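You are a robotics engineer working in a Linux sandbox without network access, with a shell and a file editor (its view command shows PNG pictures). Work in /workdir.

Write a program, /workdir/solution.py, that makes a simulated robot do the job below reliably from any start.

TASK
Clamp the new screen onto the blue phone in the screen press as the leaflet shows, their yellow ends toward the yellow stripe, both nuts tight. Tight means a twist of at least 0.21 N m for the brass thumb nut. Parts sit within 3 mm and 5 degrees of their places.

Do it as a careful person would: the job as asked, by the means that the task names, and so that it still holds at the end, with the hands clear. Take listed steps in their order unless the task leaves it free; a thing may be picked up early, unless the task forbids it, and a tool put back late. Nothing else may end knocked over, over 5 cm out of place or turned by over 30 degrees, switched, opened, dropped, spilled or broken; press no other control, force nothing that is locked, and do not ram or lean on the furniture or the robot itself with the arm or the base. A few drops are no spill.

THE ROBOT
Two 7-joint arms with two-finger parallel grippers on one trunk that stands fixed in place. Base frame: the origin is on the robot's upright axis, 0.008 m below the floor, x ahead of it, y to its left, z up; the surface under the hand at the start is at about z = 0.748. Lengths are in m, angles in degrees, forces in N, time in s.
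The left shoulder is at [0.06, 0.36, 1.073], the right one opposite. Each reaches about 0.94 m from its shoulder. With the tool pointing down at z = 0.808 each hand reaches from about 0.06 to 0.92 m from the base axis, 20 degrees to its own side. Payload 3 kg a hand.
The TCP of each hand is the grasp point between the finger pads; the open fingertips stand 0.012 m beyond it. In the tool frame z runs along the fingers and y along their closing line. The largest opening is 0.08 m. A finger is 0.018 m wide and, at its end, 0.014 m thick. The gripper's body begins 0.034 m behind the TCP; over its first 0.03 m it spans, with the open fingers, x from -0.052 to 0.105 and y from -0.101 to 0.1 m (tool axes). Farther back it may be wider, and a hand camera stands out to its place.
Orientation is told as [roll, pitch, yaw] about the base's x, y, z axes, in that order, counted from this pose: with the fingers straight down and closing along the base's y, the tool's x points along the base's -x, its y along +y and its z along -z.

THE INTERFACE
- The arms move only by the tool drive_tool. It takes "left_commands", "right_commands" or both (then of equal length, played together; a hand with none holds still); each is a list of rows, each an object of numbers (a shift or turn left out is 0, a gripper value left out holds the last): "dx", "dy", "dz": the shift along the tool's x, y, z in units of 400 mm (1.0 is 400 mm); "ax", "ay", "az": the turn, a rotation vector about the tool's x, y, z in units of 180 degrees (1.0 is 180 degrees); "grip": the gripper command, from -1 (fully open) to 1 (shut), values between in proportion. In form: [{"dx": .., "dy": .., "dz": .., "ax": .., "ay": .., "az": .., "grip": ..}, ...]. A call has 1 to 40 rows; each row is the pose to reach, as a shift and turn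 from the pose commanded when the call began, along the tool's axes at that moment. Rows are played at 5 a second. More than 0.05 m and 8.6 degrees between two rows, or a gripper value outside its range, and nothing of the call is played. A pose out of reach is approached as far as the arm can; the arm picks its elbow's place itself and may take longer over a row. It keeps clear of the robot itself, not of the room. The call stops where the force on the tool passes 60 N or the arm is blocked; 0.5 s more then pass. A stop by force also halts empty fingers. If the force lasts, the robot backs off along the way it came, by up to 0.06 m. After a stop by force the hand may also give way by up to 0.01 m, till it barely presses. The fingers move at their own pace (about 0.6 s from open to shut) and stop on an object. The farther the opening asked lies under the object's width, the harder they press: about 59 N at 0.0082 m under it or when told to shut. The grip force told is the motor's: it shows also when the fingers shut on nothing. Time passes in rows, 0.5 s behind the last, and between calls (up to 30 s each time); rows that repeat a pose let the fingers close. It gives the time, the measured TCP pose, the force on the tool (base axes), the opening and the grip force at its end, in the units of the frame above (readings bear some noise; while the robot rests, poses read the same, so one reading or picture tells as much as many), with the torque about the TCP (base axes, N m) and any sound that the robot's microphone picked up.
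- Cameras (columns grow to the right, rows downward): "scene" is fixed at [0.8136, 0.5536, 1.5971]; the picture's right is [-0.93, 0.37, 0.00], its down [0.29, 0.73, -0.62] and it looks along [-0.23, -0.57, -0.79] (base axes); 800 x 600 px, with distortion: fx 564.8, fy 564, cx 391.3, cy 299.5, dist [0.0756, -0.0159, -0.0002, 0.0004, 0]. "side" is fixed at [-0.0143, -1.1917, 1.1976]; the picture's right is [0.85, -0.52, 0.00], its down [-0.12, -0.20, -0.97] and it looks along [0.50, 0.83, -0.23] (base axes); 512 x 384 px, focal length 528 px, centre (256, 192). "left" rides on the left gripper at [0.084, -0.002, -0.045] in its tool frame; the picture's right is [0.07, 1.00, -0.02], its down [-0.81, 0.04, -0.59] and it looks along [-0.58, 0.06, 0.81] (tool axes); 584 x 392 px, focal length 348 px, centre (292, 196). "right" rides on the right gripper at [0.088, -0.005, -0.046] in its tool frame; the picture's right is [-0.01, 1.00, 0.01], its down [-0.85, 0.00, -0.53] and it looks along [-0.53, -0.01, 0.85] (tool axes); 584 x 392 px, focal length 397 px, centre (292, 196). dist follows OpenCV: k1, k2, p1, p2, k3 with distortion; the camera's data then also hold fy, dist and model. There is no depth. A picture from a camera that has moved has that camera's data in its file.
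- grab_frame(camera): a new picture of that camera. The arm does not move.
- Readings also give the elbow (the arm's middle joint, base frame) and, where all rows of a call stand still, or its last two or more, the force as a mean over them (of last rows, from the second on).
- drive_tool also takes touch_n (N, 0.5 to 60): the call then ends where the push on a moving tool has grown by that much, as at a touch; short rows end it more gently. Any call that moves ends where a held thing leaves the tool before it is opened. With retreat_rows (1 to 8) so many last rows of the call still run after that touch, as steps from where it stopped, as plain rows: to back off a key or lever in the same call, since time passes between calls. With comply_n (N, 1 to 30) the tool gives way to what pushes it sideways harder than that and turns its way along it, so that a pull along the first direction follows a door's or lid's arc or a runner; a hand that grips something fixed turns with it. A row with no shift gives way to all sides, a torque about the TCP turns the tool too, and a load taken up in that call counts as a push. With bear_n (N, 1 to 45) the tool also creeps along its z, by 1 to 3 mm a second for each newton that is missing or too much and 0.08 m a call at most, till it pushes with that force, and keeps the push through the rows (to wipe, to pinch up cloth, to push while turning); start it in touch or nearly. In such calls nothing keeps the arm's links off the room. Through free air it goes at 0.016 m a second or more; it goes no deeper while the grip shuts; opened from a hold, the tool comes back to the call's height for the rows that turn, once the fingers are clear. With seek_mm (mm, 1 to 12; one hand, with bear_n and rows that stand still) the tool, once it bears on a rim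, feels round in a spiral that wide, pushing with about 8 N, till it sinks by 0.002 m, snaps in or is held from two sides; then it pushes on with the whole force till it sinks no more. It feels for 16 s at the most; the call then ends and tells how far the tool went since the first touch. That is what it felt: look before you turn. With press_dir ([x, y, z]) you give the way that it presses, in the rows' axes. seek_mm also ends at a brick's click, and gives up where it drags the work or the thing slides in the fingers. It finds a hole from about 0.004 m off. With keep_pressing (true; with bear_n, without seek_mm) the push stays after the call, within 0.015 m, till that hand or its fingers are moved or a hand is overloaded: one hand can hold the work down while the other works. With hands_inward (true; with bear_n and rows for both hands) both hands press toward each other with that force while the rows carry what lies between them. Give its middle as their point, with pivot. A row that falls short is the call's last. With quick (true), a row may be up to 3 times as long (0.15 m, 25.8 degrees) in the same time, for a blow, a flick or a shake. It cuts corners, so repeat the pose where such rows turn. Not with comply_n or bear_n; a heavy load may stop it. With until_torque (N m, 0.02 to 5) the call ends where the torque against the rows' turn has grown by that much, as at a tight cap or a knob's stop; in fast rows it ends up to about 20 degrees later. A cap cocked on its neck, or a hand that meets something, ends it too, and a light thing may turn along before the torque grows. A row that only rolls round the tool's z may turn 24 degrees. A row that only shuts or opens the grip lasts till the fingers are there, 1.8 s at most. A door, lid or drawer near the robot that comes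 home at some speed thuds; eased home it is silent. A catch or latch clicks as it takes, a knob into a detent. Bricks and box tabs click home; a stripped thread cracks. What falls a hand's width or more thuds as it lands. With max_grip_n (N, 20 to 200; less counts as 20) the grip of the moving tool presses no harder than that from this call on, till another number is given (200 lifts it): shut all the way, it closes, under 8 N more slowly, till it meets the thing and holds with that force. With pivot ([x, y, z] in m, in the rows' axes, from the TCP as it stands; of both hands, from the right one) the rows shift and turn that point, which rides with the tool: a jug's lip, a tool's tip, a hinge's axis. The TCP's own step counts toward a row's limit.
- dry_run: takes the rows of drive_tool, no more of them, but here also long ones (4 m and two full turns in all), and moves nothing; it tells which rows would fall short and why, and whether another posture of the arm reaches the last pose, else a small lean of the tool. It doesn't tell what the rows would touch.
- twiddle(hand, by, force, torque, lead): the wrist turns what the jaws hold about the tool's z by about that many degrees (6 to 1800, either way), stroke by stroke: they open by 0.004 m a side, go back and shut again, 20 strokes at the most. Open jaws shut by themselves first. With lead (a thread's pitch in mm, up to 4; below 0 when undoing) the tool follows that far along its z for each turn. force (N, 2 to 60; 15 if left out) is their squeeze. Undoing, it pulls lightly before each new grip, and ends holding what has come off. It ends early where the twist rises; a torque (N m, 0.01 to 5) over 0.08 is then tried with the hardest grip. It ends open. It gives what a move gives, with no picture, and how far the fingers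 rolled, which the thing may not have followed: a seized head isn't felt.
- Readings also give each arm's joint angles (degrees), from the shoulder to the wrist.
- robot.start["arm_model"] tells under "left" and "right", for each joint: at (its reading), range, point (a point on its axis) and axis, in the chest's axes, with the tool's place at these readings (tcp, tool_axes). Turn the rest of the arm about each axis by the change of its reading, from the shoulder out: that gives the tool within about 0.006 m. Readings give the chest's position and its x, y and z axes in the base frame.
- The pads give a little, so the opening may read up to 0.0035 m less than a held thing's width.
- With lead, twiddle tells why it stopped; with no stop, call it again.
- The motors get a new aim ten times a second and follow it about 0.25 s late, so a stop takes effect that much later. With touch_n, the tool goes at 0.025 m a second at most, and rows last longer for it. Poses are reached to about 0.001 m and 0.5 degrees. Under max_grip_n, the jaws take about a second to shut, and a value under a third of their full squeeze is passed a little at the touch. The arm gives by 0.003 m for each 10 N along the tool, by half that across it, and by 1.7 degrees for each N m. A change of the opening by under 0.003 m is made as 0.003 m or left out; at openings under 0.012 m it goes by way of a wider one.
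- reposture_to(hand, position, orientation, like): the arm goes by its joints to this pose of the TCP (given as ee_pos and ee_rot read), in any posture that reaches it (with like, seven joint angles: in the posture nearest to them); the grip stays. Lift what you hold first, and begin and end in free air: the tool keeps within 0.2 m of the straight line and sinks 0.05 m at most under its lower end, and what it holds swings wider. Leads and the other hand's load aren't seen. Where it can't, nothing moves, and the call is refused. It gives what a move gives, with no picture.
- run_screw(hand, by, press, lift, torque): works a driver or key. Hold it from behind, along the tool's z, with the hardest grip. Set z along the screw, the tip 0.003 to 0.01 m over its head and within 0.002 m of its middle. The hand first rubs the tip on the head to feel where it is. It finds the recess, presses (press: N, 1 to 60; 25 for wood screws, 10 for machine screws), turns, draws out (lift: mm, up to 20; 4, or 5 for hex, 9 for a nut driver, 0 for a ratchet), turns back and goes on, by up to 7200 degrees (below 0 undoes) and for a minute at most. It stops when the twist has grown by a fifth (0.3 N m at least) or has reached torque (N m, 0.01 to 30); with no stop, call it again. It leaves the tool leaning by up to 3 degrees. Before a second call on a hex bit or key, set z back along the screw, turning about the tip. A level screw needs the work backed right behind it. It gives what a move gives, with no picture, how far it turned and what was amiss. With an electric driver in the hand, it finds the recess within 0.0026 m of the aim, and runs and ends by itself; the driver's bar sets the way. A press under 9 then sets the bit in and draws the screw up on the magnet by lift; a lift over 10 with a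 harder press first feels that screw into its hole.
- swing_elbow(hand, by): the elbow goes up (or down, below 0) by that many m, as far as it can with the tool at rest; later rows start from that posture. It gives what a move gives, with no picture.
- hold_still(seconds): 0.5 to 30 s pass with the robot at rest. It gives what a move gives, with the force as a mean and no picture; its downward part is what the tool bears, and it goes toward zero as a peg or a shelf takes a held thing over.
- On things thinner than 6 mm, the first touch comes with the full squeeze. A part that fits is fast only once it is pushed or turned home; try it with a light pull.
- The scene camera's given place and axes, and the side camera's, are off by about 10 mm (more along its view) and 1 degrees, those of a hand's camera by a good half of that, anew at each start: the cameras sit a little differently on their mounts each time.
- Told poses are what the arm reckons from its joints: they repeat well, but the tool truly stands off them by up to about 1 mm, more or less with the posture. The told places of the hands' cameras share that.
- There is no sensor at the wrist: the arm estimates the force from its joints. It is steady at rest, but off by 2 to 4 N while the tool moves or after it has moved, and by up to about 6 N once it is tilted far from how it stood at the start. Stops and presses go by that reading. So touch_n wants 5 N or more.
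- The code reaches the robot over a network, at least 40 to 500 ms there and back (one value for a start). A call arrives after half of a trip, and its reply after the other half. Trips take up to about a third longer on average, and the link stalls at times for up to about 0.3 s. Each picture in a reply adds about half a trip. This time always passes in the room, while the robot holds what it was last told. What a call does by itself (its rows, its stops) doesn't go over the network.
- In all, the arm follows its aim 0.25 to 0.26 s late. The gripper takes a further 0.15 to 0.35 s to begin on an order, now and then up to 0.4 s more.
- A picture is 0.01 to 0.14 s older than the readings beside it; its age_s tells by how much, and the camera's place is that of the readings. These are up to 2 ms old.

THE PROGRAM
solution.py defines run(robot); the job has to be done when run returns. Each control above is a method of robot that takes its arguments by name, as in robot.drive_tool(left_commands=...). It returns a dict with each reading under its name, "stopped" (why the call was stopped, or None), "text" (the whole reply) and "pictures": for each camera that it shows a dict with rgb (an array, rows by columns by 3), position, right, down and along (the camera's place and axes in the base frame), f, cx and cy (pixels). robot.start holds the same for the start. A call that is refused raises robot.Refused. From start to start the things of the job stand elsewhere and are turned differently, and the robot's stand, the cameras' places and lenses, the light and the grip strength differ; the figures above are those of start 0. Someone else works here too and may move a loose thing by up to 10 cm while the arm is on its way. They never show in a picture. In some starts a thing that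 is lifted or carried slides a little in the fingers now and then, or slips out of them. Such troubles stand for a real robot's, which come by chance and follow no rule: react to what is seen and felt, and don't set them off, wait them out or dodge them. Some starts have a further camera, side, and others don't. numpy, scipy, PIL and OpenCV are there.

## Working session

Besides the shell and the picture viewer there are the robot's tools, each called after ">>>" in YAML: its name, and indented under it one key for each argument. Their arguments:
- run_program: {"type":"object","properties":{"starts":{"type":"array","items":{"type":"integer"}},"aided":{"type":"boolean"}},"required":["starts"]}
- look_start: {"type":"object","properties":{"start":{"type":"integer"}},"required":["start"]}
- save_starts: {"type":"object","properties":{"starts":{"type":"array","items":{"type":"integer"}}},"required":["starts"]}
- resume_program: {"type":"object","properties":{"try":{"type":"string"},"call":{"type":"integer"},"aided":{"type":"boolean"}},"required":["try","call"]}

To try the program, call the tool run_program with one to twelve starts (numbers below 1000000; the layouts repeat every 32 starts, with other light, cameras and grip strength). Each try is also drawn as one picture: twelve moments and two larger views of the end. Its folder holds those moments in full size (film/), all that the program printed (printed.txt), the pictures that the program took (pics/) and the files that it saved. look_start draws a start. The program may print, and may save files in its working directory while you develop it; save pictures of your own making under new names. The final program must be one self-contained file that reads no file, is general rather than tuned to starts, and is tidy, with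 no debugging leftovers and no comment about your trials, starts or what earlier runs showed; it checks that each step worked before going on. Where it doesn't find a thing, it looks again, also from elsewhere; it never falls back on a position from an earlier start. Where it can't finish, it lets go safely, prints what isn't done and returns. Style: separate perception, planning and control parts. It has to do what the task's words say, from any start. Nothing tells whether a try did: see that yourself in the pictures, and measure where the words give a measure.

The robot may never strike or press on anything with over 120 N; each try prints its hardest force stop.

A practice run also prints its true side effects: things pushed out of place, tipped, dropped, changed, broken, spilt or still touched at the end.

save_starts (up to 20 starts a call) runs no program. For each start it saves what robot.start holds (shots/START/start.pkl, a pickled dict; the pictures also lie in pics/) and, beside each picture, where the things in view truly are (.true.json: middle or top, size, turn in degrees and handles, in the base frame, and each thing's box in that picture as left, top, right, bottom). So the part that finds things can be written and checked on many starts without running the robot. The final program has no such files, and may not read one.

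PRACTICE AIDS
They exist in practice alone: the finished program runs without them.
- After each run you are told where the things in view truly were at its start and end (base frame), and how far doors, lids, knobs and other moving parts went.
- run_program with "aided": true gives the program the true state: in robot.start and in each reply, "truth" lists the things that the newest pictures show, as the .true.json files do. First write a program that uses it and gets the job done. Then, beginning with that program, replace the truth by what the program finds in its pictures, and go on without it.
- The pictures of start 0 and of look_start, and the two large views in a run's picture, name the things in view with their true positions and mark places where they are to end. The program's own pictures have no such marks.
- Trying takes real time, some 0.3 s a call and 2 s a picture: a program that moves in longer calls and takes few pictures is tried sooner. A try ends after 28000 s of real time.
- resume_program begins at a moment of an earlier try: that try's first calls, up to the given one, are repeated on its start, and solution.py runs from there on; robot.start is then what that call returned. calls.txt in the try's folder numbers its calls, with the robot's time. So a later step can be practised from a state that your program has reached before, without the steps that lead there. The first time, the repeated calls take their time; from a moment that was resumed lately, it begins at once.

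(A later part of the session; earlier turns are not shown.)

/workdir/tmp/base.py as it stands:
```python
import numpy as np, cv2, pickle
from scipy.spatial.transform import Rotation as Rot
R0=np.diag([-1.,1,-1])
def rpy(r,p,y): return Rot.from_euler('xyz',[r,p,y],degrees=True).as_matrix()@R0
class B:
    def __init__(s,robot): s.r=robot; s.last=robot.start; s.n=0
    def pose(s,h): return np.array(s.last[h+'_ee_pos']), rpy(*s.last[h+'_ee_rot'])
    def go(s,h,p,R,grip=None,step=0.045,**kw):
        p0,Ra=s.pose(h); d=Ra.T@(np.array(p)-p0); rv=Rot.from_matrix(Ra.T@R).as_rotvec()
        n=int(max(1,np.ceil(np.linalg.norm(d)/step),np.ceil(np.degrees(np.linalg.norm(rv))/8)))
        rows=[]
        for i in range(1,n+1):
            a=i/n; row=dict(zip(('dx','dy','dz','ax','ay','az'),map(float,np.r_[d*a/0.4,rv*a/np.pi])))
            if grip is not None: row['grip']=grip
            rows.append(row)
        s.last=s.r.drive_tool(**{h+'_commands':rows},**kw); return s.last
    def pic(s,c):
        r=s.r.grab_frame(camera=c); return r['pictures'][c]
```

>>> run_program:
  starts: [0]
  aided: true

```text
start 0: the program ran to its end; ended at 24 s after 24 calls; force stops 0; side effects: none; picture: runs/003_start0/film.png
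truly, at the start (base frame, m): corner stop middle [0.901, 0.264, 0.756], turned 121.0 degrees; corner stop middle [0.517, 0.153, 0.756], turned -127.0 degrees; corner stop middle [0.473, 0.185, 0.756], turned -94.0 degrees; corner stop middle [0.56, 0.235, 0.756], turned -176.0 degrees; screenless blue phone middle [0.731, -0.312, 0.769], turned 93.0 degrees; new white screen middle [0.833, -0.32, 0.767], turned 96.0 degrees; red press pad middle [0.462, -0.269, 0.753], turned 134.0 degrees; black pressure bar middle [0.546, -0.056, 0.753], turned -25.0 degrees; brass thumb nut middle [0.74, 0.307, 0.755], turned 94.0 degrees; brass thumb nut middle [0.765, 0.186, 0.755], turned 20.0 degrees; ribbed parts rest middle [0.786, -0.32, 0.757], turned -88.0 degrees; cleaning alcohol bottle middle [0.748, 0.478, 0.819], turned -53.0 degrees
truly, at the end (base frame, m): corner stop middle [0.901, 0.264, 0.756], turned 121.0 degrees; corner stop middle [0.517, 0.153, 0.756], turned -127.0 degrees; corner stop middle [0.473, 0.185, 0.756], turned -94.0 degrees; corner stop middle [0.56, 0.235, 0.756], turned -176.0 degrees; screenless blue phone middle [0.731, -0.312, 0.769], turned 93.0 degrees; new white screen middle [0.833, -0.32, 0.767], turned 96.0 degrees; red press pad middle [0.462, -0.269, 0.753], turned 134.0 degrees; black pressure bar middle [0.546, -0.056, 0.753], turned -25.0 degrees; brass thumb nut middle [0.74, 0.307, 0.755], turned 94.0 degrees; brass thumb nut middle [0.765, 0.186, 0.755], turned 20.0 degrees; leaflet middle [1.004, -0.01, 0.878], turned -74.0 degrees; ribbed parts rest middle [0.786, -0.32, 0.757], turned -88.0 degrees
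ilt': 0, 'foot_top_z': [0.748, 0.766]}, {'name': 'cleaning alcohol bottle', 'centre': [0.748, 0.478, 0.819], 'size': [0.07, 0.07, 0.142], 'yaw': -53.0, 'tilt': 0, 'foot_top_z': [0.748, 0.89]}]
['Refused', 'start']
t: 1.6
left_ee_pos: [0.5685, 0.2141, 1.0722]
left_ee_rot: [0.0, 0.1, 0.0]
left_wrist_force: [-0.2, 0.5, -1.0]
left_moment: [-0.02, 0.14, 0.03]
left_opening: 0.08
left_grip_force: 0.0
left_joint angles: [11.2, -3.1, 4.7, 122.1, 0.3, 61.1, 15.8]
left_elbow: [0.1221, 0.3409, 1.393]
right_ee_pos: [0.4998, -0.3997, 1.1007]
right_ee_rot: [0.1, -0.3, 0.0]
right_wrist_force: [0.0, 2.7, 1.0]
right_moment: [-0.28, -0.01, -0.12]
right_opening: 0.08
right_grip_force: 0.0
right_joint angles: [-1.2, -19.8, -3.7, 135.4, -1.2, 64.2, -4.2]
right_elbow: [0.0301, -0.3649, 1.3977]
right joints allow a turn about the tool's z of: [130.0, -250.0]
chest position: [0.0002, 0.0001, 1.0729]
chest axes: [[1.0, -0.0001, -0.0001], [0.0001, 1.0, -0.0002], [0.0001, 0.0002, 1.0]] ['stopped', 'text', 't', 'left_ee_pos', 'left_ee_rot', 'left_wrist_force', 'left_moment', 'left_opening', 'left_grip_force', 'left_joint angles', 'left_elbow', 'right_ee_pos', 'right_ee_rot', 'right_wrist_force', 'right_moment', 'right_opening', 'right_grip_force', 'right_joint angles', 'right_elbow', "right joints allow a turn about the tool's z of", 'chest position', 'chest axes', 'truth', 'pictures'] []
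t: 4.3
left_ee_pos: [0.7393, 0.0311, 1.0508]
left_ee_rot: [0.1, -20.2, 0.1]
left_wrist_force: [-0.4, -0.3, -1.9]
left_moment: [-0.12, 0.05, -0.2]
left_opening: 0.08
left_grip_force: 0.1
left_joint angles: [22.3, 29.2, 6.3, 86.1, -16.6, 48.0, 36.8]
left_elbow: [0.2649, 0.2661, 1.3091]
right_ee_pos: [0.5, -0.3998, 1.1006]
right_ee_rot: [0.0, -0.1, -0.1]
right_wrist_force: [-0.5, 2.0, 1.7]
right_moment: [-0.26, -0.02, -0.14]
right_opening: 0.08
right_grip_force: 0.0
right_joint angles: [-1.2, -19.7, -3.6, 135.2, -1.3, 64.3, -4.0]
right_elbow: [0.031, -0.3649, 1.398]
left joints allow a turn about the tool's z of: [260.0, -90.0]
chest position: [-0.0, -0.0001, 1.0729]
chest axes: [[1.0, -0.0001, 0.0001], [0.0001, 1.0, 0.0], [-0.0001, 0.0, 1.0]]
taken ['stopped', 'text', 'taken', 'truth', 'pictures']
6.6 [0.8571, 0.1228, 1.0239] None
9.0 [0.8409, 0.1393, 0.9506] None
10.7 [0.8092, 0.14, 0.8887] None
13.7 [0.8392, 0.0796, 1.0098] None
15.1 [0.838, 0.0665, 0.9949] None
17.1 [0.8098, 0.0187, 0.8903] None
19.9 [0.8096, 0.0061, 1.0021] None
21.0 [0.8083, 0.0039, 1.0012] None
22.1 [0.8079, -0.002, 0.9934] None
```

```bash
cd /workdir; ls -R runs/003_start0; cat runs/003_start0/calls.txt; cat > tmp/mont.py <<'E'
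import sys,cv2,numpy as np
def mont(files,out,cols=3,scale=1.0):
    ims=[cv2.imread(f) if isinstance(f,str) else f for f in files]
    ims=[cv2.resize(i,None,fx=scale,fy=scale,interpolation=cv2.INTER_CUBIC if scale>1 else cv2.INTER_AREA) for i in ims]
    h=max(i.shape[0] for i in ims); w=max(i.shape[1] for i in ims)
    rows=-(-len(ims)//cols); M=np.zeros((rows*h,cols*w,3),np.uint8)
    for k,i in enumerate(ims):
        M[k//cols*h:k//cols*h+i.shape[0],k%cols*w:k%cols*w+i.shape[1]]=i
        if isinstance(files[k],str): cv2.putText(M,files[k].split('/')[-1][:-4],(k%cols*w+3,k//cols*h+12),0,0.45,(0,255,255),1)
    cv2.imwrite(out,M)
if __name__=='__main__': mont(sys.argv[3:],'tmp/v.png',int(sys.argv[1]),float(sys.argv[2]))
E
python3 tmp/mont.py 3 1 runs/003_start0/pics/*left.png
```

```text
runs/003_start0:
calls.txt
film
film.png
pics
printed.txt
solution.py

runs/003_start0/film:
00_0s.png
01_0s.png
02_7s.png
03_7s.png
04_12s.png
05_12s.png
06_17s.png
07_17s.png
08_22s.png
09_22s.png
10_24s.png
11_24s.png

runs/003_start0/pics:
000_left.json
000_left.png
000_right.json
000_right.png
000_scene.json
000_scene.png
000_side.json
000_side.png
003_left.json
003_left.png
006_left.json
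006_left.png
008_left.json
008_left.png
010_left.json
010_left.png
014_left.json
014_left.png
016_left.json
016_left.png
018_left.json
018_left.png
022_left.json
022_left.png
024_left.json
024_left.png
026_left.json
026_left.png
1 1.6 s drive_tool
2 4.3 s drive_tool
3 4.4 s grab_frame
4 6.6 s drive_tool
5 6.8 s grab_frame
6 9.0 s drive_tool
7 9.2 s grab_frame
8 10.7 s drive_tool
9 10.8 s grab_frame
10 12.2 s drive_tool
11 13.7 s drive_tool
12 13.9 s grab_frame
13 15.1 s drive_tool
14 15.2 s grab_frame
15 17.1 s drive_tool
16 17.3 s grab_frame
17 18.8 s drive_tool
18 19.9 s drive_tool
19 20.1 s grab_frame
20 21.0 s drive_tool
21 21.2 s grab_frame
22 22.1 s drive_tool
23 22.3 s grab_frame
24 23.4 s drive_tool
```

View /workdir/tmp/v.png

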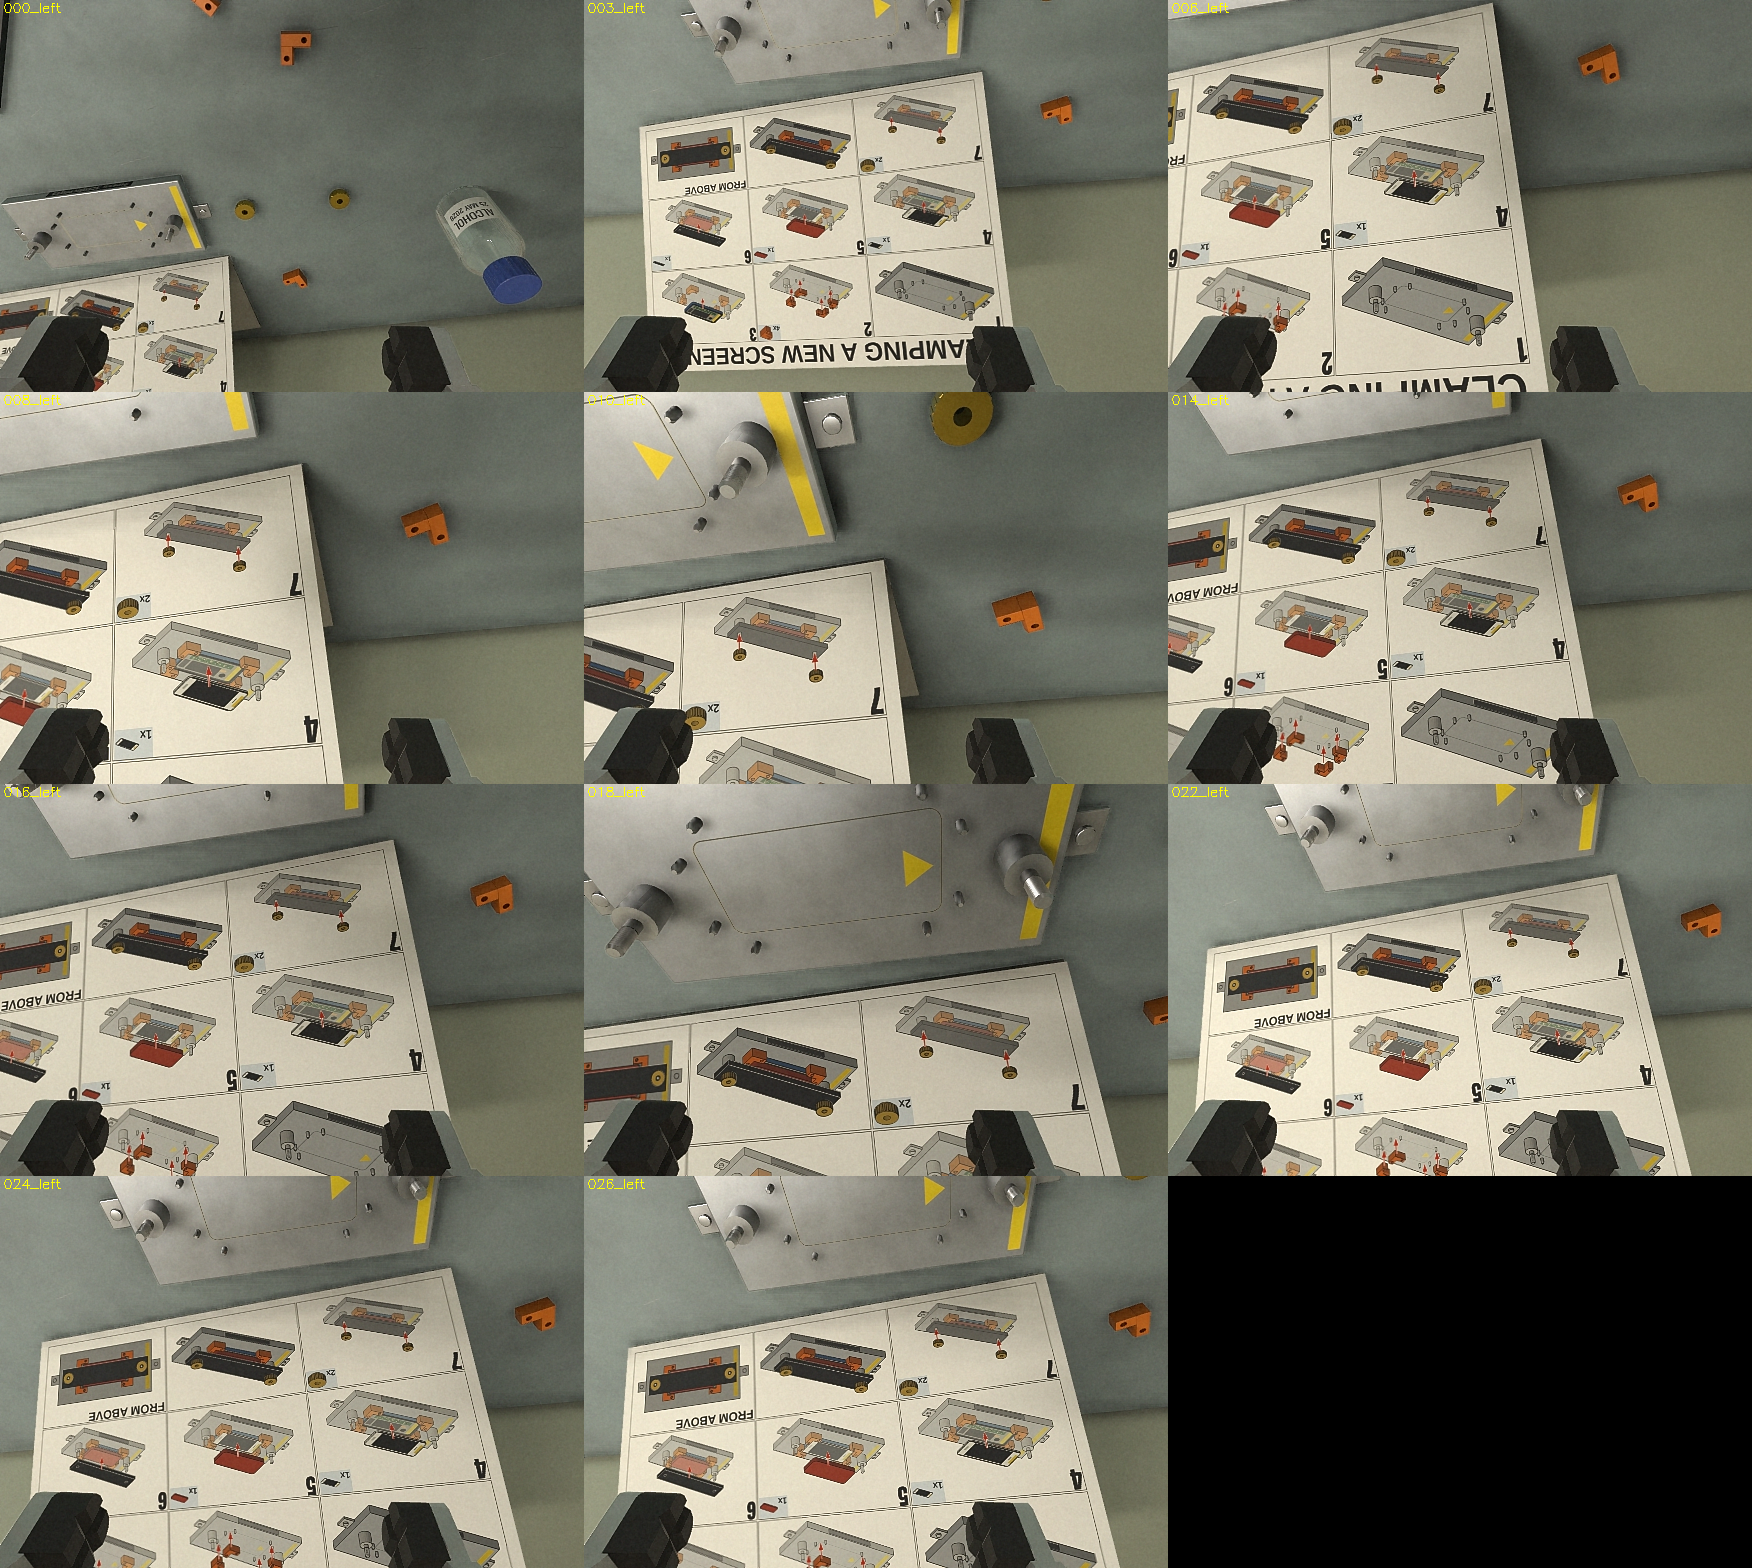

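```bash
cd /workdir; python3 - <<'E'
import cv2,sys
sys.path.insert(0,'tmp')
from mont import mont
p='runs/003_start0/pics/'
a=cv2.imread(p+'006_left.png')[100:392,0:380][::-1,::-1]
b=cv2.imread(p+'018_left.png')[0:392,0:520][::-1,::-1]
c=cv2.imread(p+'003_left.png')[70:362,50:430][::-1,::-1]
d=cv2.imread(p+'008_left.png')[70:362,0:380][::-1,::-1]
mont([a,c,d,cv2.resize(b,None,fx=.74,fy=.74,interpolation=cv2.INTER_AREA)],'tmp/v.png',2,2.4)
E
```

```text
(no output)
```

View /workdir/tmp/v.png

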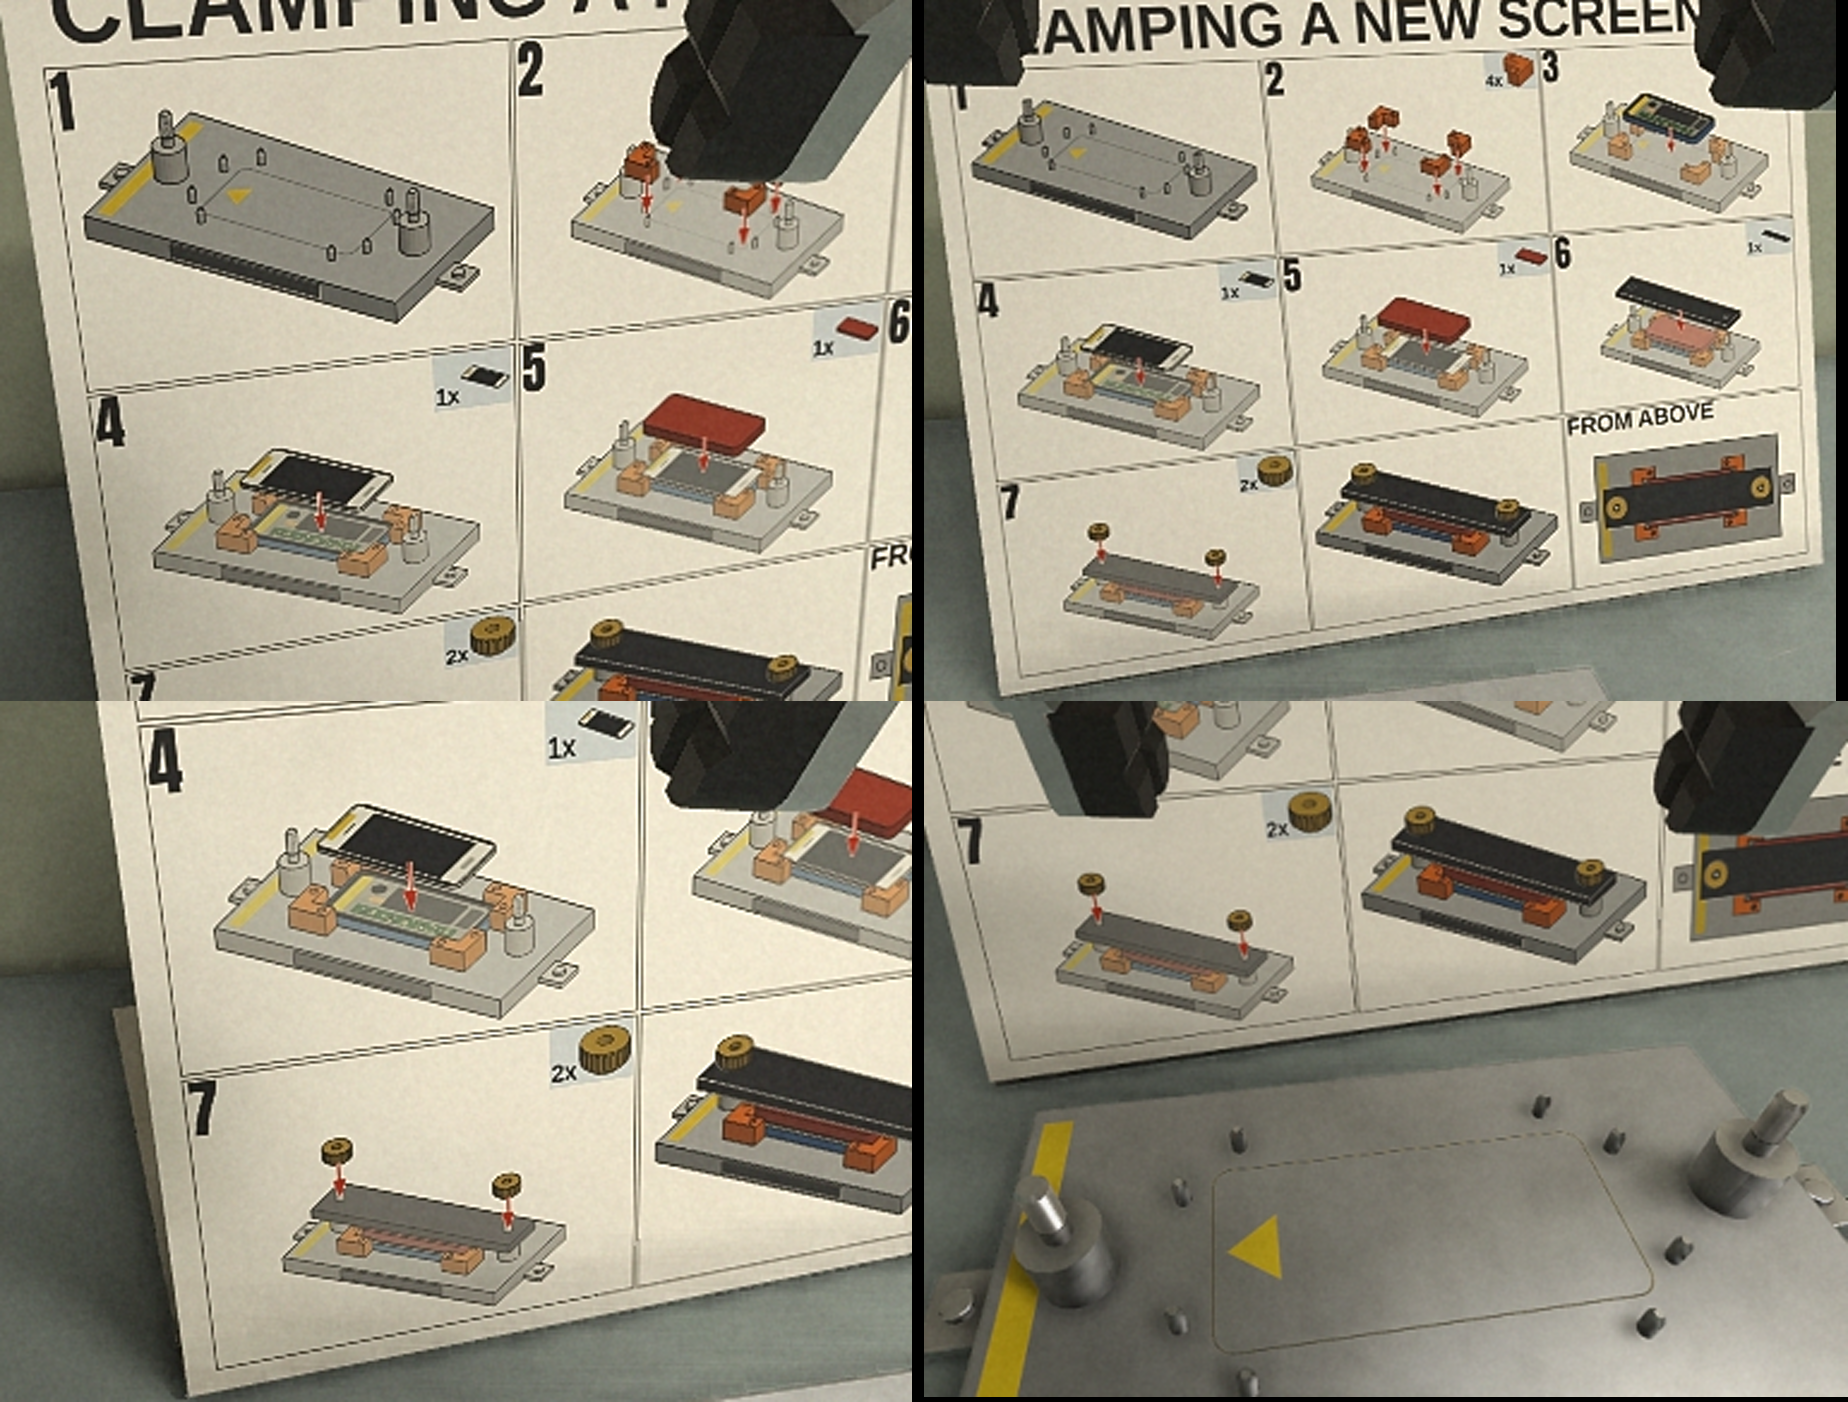

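```bash
cd /workdir; cat > tmp/ortho.py <<'E'
import pickle, json, numpy as np, glob, cv2, sys
sys.path.insert(0,'tmp')
from mont import mont
def proj(c,P):
    d=P-c['position']; z=d@c['along']; x=d@c['right']/z; y=d@c['down']/z
    if 'dist' in c:
        k1,k2,p1,p2,k3=c['dist']; r=x*x+y*y; k=1+k1*r+k2*r*r+k3*r**3
        x,y=x*k+2*p1*x*y+p2*(r+2*x*x), y*k+p1*(r+2*y*y)+2*p2*x*y
        z=np.where(r>1.5,-1,z)
    return np.where(z>0,c['f']*x+c['cx'],-10),c.get('fy',c['f'])*y+c['cy']
def truth(s):
    th={}
    for f in glob.glob(f'shots/{s}/pics/*.true.json'):
        for t in json.load(open(f))['things']:
            th[(t['name'],tuple(t['centre']))]=t
    return list(th.values())
if __name__=='__main__':
  ims=[]
  for s in range(32):
    d=pickle.load(open(f'shots/{s}/start.pkl','rb')); th=truth(s)
    z=[t for t in th if 'pad' in t['name']][0]['foot_top_z'][0]
    res=.0025
    X,Y=np.meshgrid(np.arange(1.05,.25,-res),np.arange(.6,-.65,-res),indexing='ij')
    P=np.stack([X,Y,X*0+z+.012],-1); c=d['pictures']['scene']
    u,v=proj(c,P); im=cv2.remap(c['rgb'],u.astype('f4'),v.astype('f4'),cv2.INTER_LINEAR)[...,::-1].copy()
    px=lambda x,y:(int((.6-y)/res),int((1.05-x)/res))
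    for sy in (.36,-.36): cv2.circle(im,px(.06,sy),int(.80/res),(255,0,255),1)
    for t in th:
        if 'bottle' in t['name'] or 'pot' in t['name']: cv2.circle(im,px(*t['centre'][:2]),int(.036/res),(255,255,0),1)
    cv2.putText(im,f'{s} z={z} L={[t for t in th if "phone" in t["name"]][0]["size"][0]}',(3,14),0,.5,(0,255,255),1)
    ims.append(im)
  mont(ims[:16],'tmp/v.png',4); mont(ims[16:],'tmp/v2.png',4)
E
python3 tmp/ortho.py
```

```text
(no output)
```

View /workdir/tmp/v.png

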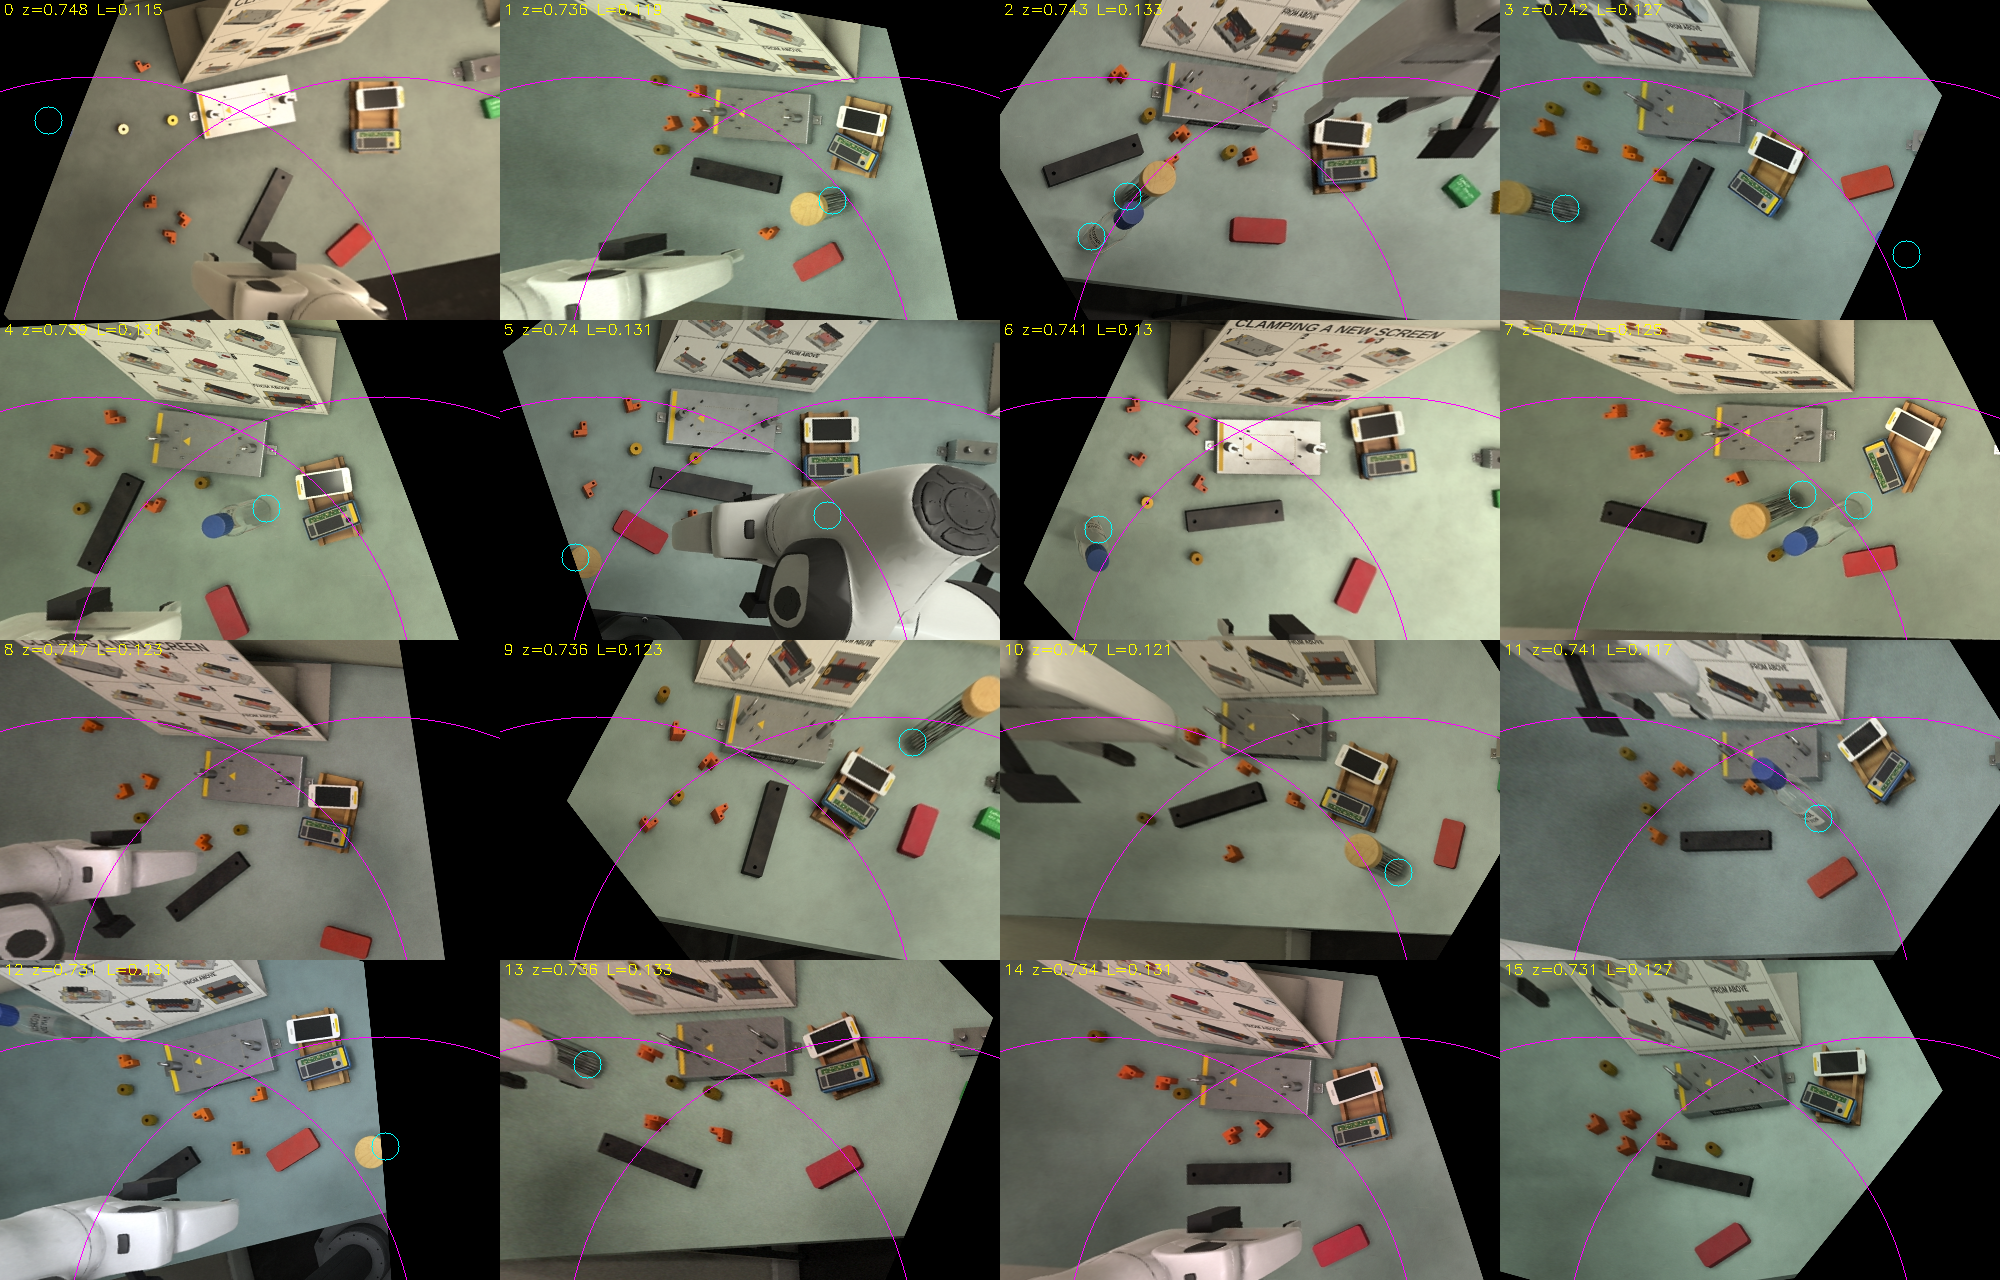

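View /workdir/tmp/v2.png

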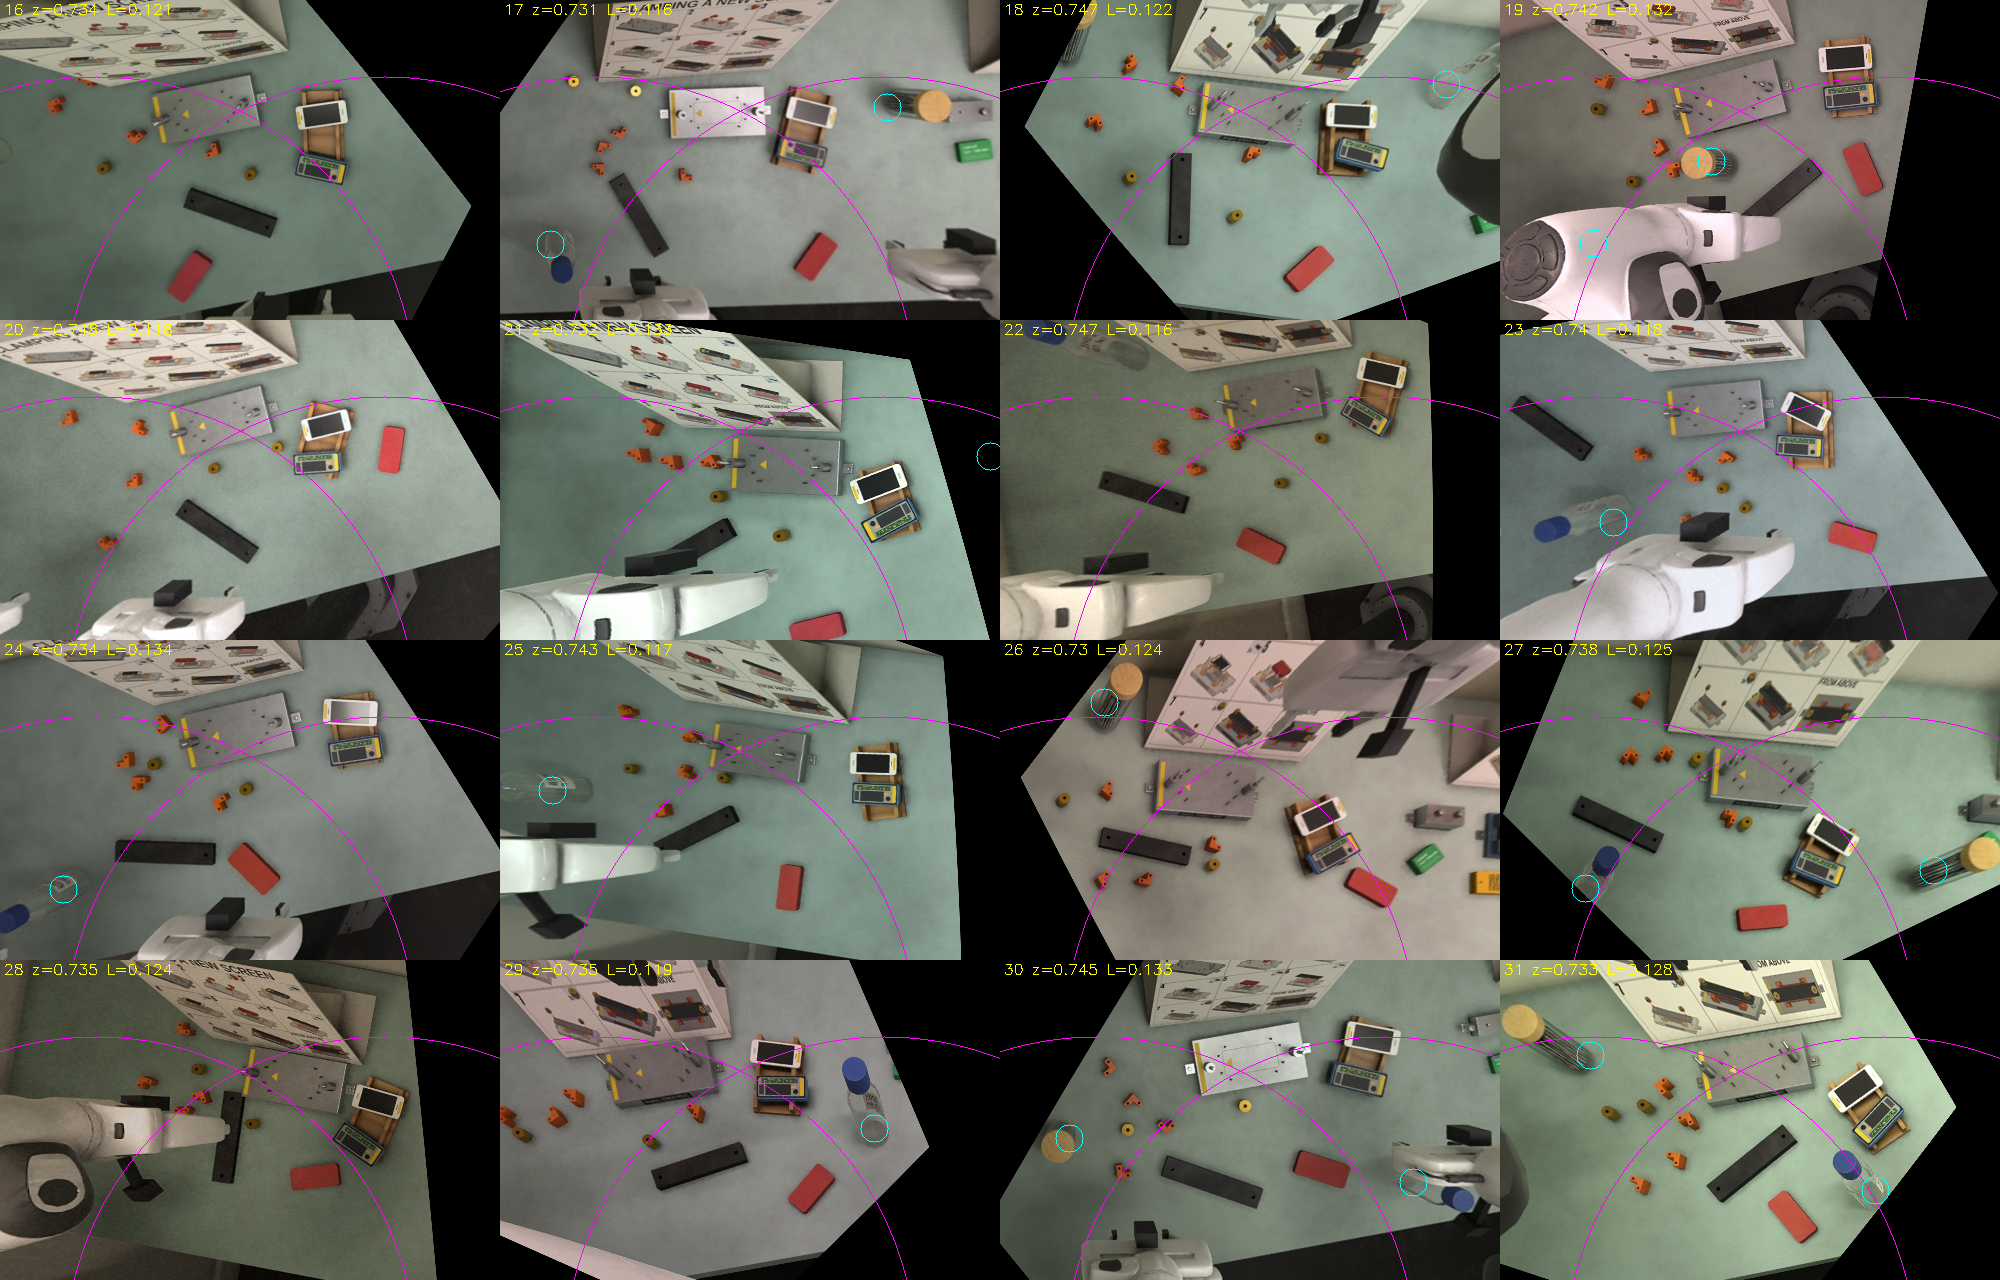

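```bash
cd /workdir; cat >> tmp/base.py <<'E'
    def look(s,h,target,dist,yaw,pitch,roll=0,tag=''):
        # camera axis through target; pitch>0 turns the camera toward straight down
        c=s.r.start['pictures'][h]; p0=np.array(s.r.start[h+'_ee_pos']); Ra=rpy(*s.r.start[h+'_ee_rot'])
        cp=Ra.T@(c['position']-p0); ca=Ra.T@(c['along']-0.15*c['down']); ca/=np.linalg.norm(ca)
        R=rpy(roll,pitch,yaw); p=np.array(target)-R@(cp+ca*dist)
        s.go(h,p,R); return s.snap(h,tag)
    def snap(s,h,tag=''):
        s.last=s.r.hold_still(seconds=0.5); c=s.pic(h)
        c.update(tag=tag,hand=h,reading={k:v for k,v in s.last.items() if k not in('pictures','text')}); s.log=getattr(s,'log',[])+[c]; return c
    def save(s): pickle.dump(s.log,open('views.pkl','wb'))
E
cat tmp/base.py > solution.py; cat >> solution.py <<'E'
def run(robot):
    b=B(robot); T=robot.start['truth']
    b.go('left',[0.45,0.45,1.1],rpy(0,0,0))
    c=np.array([0.69,-0.12,0.745])
    for d,yaw,pitch,roll in ((.32,0,30,0),(.28,0,0,0),(.25,0,15,20),(.25,0,15,-20),(.25,45,15,0),(.27,-45,15,0),(.28,-90,15,0),(.26,-135,15,0),(.24,-180,15,0),(.2,-180,30,0)):
        b.look('right',c,d,yaw,pitch,roll,'press'); print(b.last['right_joint angles'],b.last['right_ee_pos'],b.last['right_ee_rot'])
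    for dy in (.07,-.07):
        for d,yaw,pitch in ((.17,-180,30),(.18,-180,0),(.19,-90,10),(.19,0,0),(.17,0,30),(.2,-90,30)):
            b.look('right',c+[0,dy,0],d,yaw,pitch,0,'press'); print(b.last['right_joint angles'],b.last['right_ee_pos'],b.last['right_ee_rot'])
    for t in T:
        if any(k in t['name'] for k in('phone','white','pad')):
            for d,yaw,pitch in ((.18,-90,30),(.16,0,30),(.16,0,-5)):
                b.look('right',t['centre'],d,yaw,pitch,0,t['name'])
    b.go('right',[0.5,-0.2,0.9],rpy(0,0,0))
    for g in (-1,-.5,0,.5,1):
        b.last=robot.drive_tool(right_commands=[{'grip':g}]); print(b.last['t'],b.last['right_opening']); b.snap('right','fingers')
    tgt=np.array([0.55,-0.25,0.85])
    for i in range(6):
        r=b.go('right',tgt,rpy(0,10,20),grip=-1); print('fix',r['t'],np.round((np.array(r['right_ee_pos'])-tgt)*1000,1),r['right_ee_rot'],r['right_wrist_force'])
        r=b.last=robot.hold_still(seconds=.5); print('   ',r['t'],np.round((np.array(r['right_ee_pos'])-tgt)*1000,1),r['right_ee_rot'],r['right_wrist_force'])
    print(r['text'])
    b.go('right',[0.45,-0.4,1.05],rpy(0,0,0))
    done=set()
    for t in T:
        if any(k in t['name'] for k in('stop','nut','bar')) and t['name'] not in done:
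            done.add(t['name'])
            for d,yaw,pitch in ((.2,0,10),(.14,-90,30),(.13,-180,30),(.14,-180,-5),(.2,-90,0)):
                b.look('left',t['centre'],d+.05*('bar' in t['name']),yaw,pitch,0,t['name'])
    b.go('left',[0.55,0.15,1.0],rpy(0,-50,-90))
    for yaw in (0,-90,-180):
        b.go('right',[0.55,-0.15,0.9],rpy(0,0,yaw)); b.snap('left','hand')
    b.save()
E
```

```text
(no output)
```

>>> run_program:
  starts: [21]
  aided: true

```text
start 21: the program ran to its end; ended at 250 s after 178 calls; force stops 0; side effects: none; picture: runs/004_start21/film.png
truly, at the start (base frame, m): corner stop middle [0.81, 0.228, 0.741], turned -120.0 degrees; corner stop middle [0.714, 0.076, 0.741], turned -59.0 degrees; corner stop middle [0.717, 0.178, 0.741], turned -79.0 degrees; corner stop middle [0.737, 0.26, 0.741], turned -79.0 degrees; screenless blue phone middle [0.563, -0.381, 0.755], turned -63.0 degrees; new white screen middle [0.654, -0.352, 0.753], turned -70.0 degrees; red press pad middle [0.286, -0.179, 0.737], turned 103.0 degrees; black pressure bar middle [0.493, 0.148, 0.737], turned -62.0 degrees; brass thumb nut middle [0.528, -0.095, 0.74], turned 172.0 degrees; brass thumb nut middle [0.63, 0.06, 0.74], turned -169.0 degrees; ribbed parts rest middle [0.609, -0.368, 0.742], turned -75.0 degrees; cleaning alcohol bottle middle [0.708, -0.627, 0.803], turned 40.0 degrees
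truly, at the end (base frame, m): corner stop middle [0.81, 0.228, 0.741], turned -120.0 degrees; corner stop middle [0.714, 0.076, 0.741], turned -59.0 degrees; corner stop middle [0.717, 0.178, 0.741], turned -79.0 degrees; corner stop middle [0.737, 0.26, 0.741], turned -79.0 degrees; screenless blue phone middle [0.563, -0.381, 0.755], turned -63.0 degrees; new white screen middle [0.654, -0.352, 0.753], turned -70.0 degrees; red press pad middle [0.286, -0.179, 0.737], turned 103.0 degrees; black pressure bar middle [0.493, 0.148, 0.737], turned -62.0 degrees; brass thumb nut middle [0.528, -0.095, 0.74], turned 172.0 degrees; brass thumb nut middle [0.63, 0.06, 0.74], turned -169.0 degrees; ribbed parts rest middle [0.609, -0.368, 0.742], turned -75.0 degrees; leaflet middle [0.89, -0.052, 0.857], turned -93.0 degrees
.9, 82.7, 73.3] [0.679, -0.0827, 0.8738] [0.3, 10.2, -89.9]
[74.4, 80.4, -82.0, 83.2, 79.2, 83.5, -7.4] [0.6997, -0.0614, 0.8776] [-0.2, 0.2, 0.0]
[35.4, 85.7, -71.9, 24.1, 75.7, 104.9, 12.8] [0.7378, -0.061, 0.8516] [-0.1, 18.6, 0.1]
[68.5, 62.4, -68.9, 102.5, 93.1, 80.0, 58.6] [0.6783, -0.1266, 0.8641] [-0.3, 30.2, -90.5]
[27.4, 33.4, 4.6, 116.4, 100.3, -17.8, 105.5] [0.6175, -0.1797, 0.8349] [0.1, 30.4, -179.9]
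[11.1, 42.1, 17.1, 91.9, 142.8, -32.7, 51.2] [0.6358, -0.18, 0.8448] [0.0, 20.9, 180.0]
[7.5, 42.8, 14.1, 87.2, 162.6, -32.7, 6.7] [0.645, -0.1906, 0.8513] [2.0, 19.0, -156.8]
[4.0, 43.6, 18.2, 86.7, 160.8, -33.3, -0.9] [0.6468, -0.1912, 0.8514] [3.2, 18.9, -148.8]
[2.3, 44.1, 18.8, 86.2, 164.1, -33.0, -9.1] [0.6485, -0.1918, 0.8503] [2.8, 19.3, -144.5]
[-7.9, 45.9, 28.1, 86.4, 163.5, -32.9, -23.4] [0.6523, -0.2059, 0.8521] [2.1, 21.6, -134.7]
130.3 0.0799
133.9 0.0601
137.5 0.04
141.1 0.0202
144.7 0.0
fix 148.3 [-145.6   53.    19. ] [0.4, -2.5, 0.4] [-0.7, -0.9, -0.1]
    149.8 [-145.6   53.    19. ] [0.4, -2.5, 0.4] [-0.7, -0.9, -0.1]
fix 150.9 [-142.4   51.1   17.1] [0.4, -2.5, 1.2] [-0.6, 0.1, -1.2]
    152.3 [-142.4   51.1   17.2] [0.4, -2.5, 1.2] [-0.5, 0.1, -1.1]
fix 153.4 [-138.3   49.    15.7] [0.4, -2.5, 1.7] [-0.5, -2.0, 0.8]
    154.8 [-138.3   49.1   15.8] [0.4, -2.5, 1.7] [-0.6, -1.9, 0.7]
fix 156.0 [-134.5   47.    13.6] [0.4, -2.5, 2.2] [-0.7, -0.2, 0.4]
    157.4 [-134.6   47.1   13.7] [0.4, -2.5, 2.2] [-0.8, -0.2, 0.5]
fix 158.5 [-131.3   45.7   12.6] [0.4, -2.5, 2.7] [-1.5, 0.3, 0.6]
    159.9 [-131.4   45.8   12.8] [0.4, -2.5, 2.7] [-1.5, 0.3, 0.6]
fix 161.1 [-127.6   43.8   10.5] [0.4, -2.5, 3.2] [1.4, -0.7, -0.3]
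    162.5 [-127.7   43.8   10.6] [0.4, -2.5, 3.2] [1.3, -0.6, -0.2]
t: 162.5
left_ee_pos: [0.4501, 0.4502, 1.0997]
left_ee_rot: [0.0, 0.0, 0.0]
left_wrist_force: [1.0, 0.5, 0.5]
left_mean force: [0.91, 0.53, 0.56]
left_moment: [-0.06, 0.19, -0.15]
left_opening: 0.0799
left_grip_force: 0.0
left_joint angles: [-2.0, -27.7, -9.9, 141.8, -5.1, 65.6, -8.6]
left_elbow: [-0.0148, 0.3721, 1.3912]
right_ee_pos: [0.4223, -0.2062, 0.8606]
right_ee_rot: [0.4, -2.5, 3.2]
right_wrist_force: [1.3, -0.6, -0.2]
right_mean force: [1.31, -0.63, -0.22]
right_moment: [-0.05, 0.12, -0.02]
right_opening: 0.0799
right_grip_force: 0.0
right_joint angles: [2.6, 21.8, 25.6, 126.0, 161.7, -33.0, -141.6]
right_elbow: [0.2449, -0.3161, 1.339]
chest position: [-0.0, 0.0003, 1.0728]
chest axes: [[1.0, 0.0, 0.0], [0.0, 1.0, 0.0], [0.0, 0.0, 1.0]]
```

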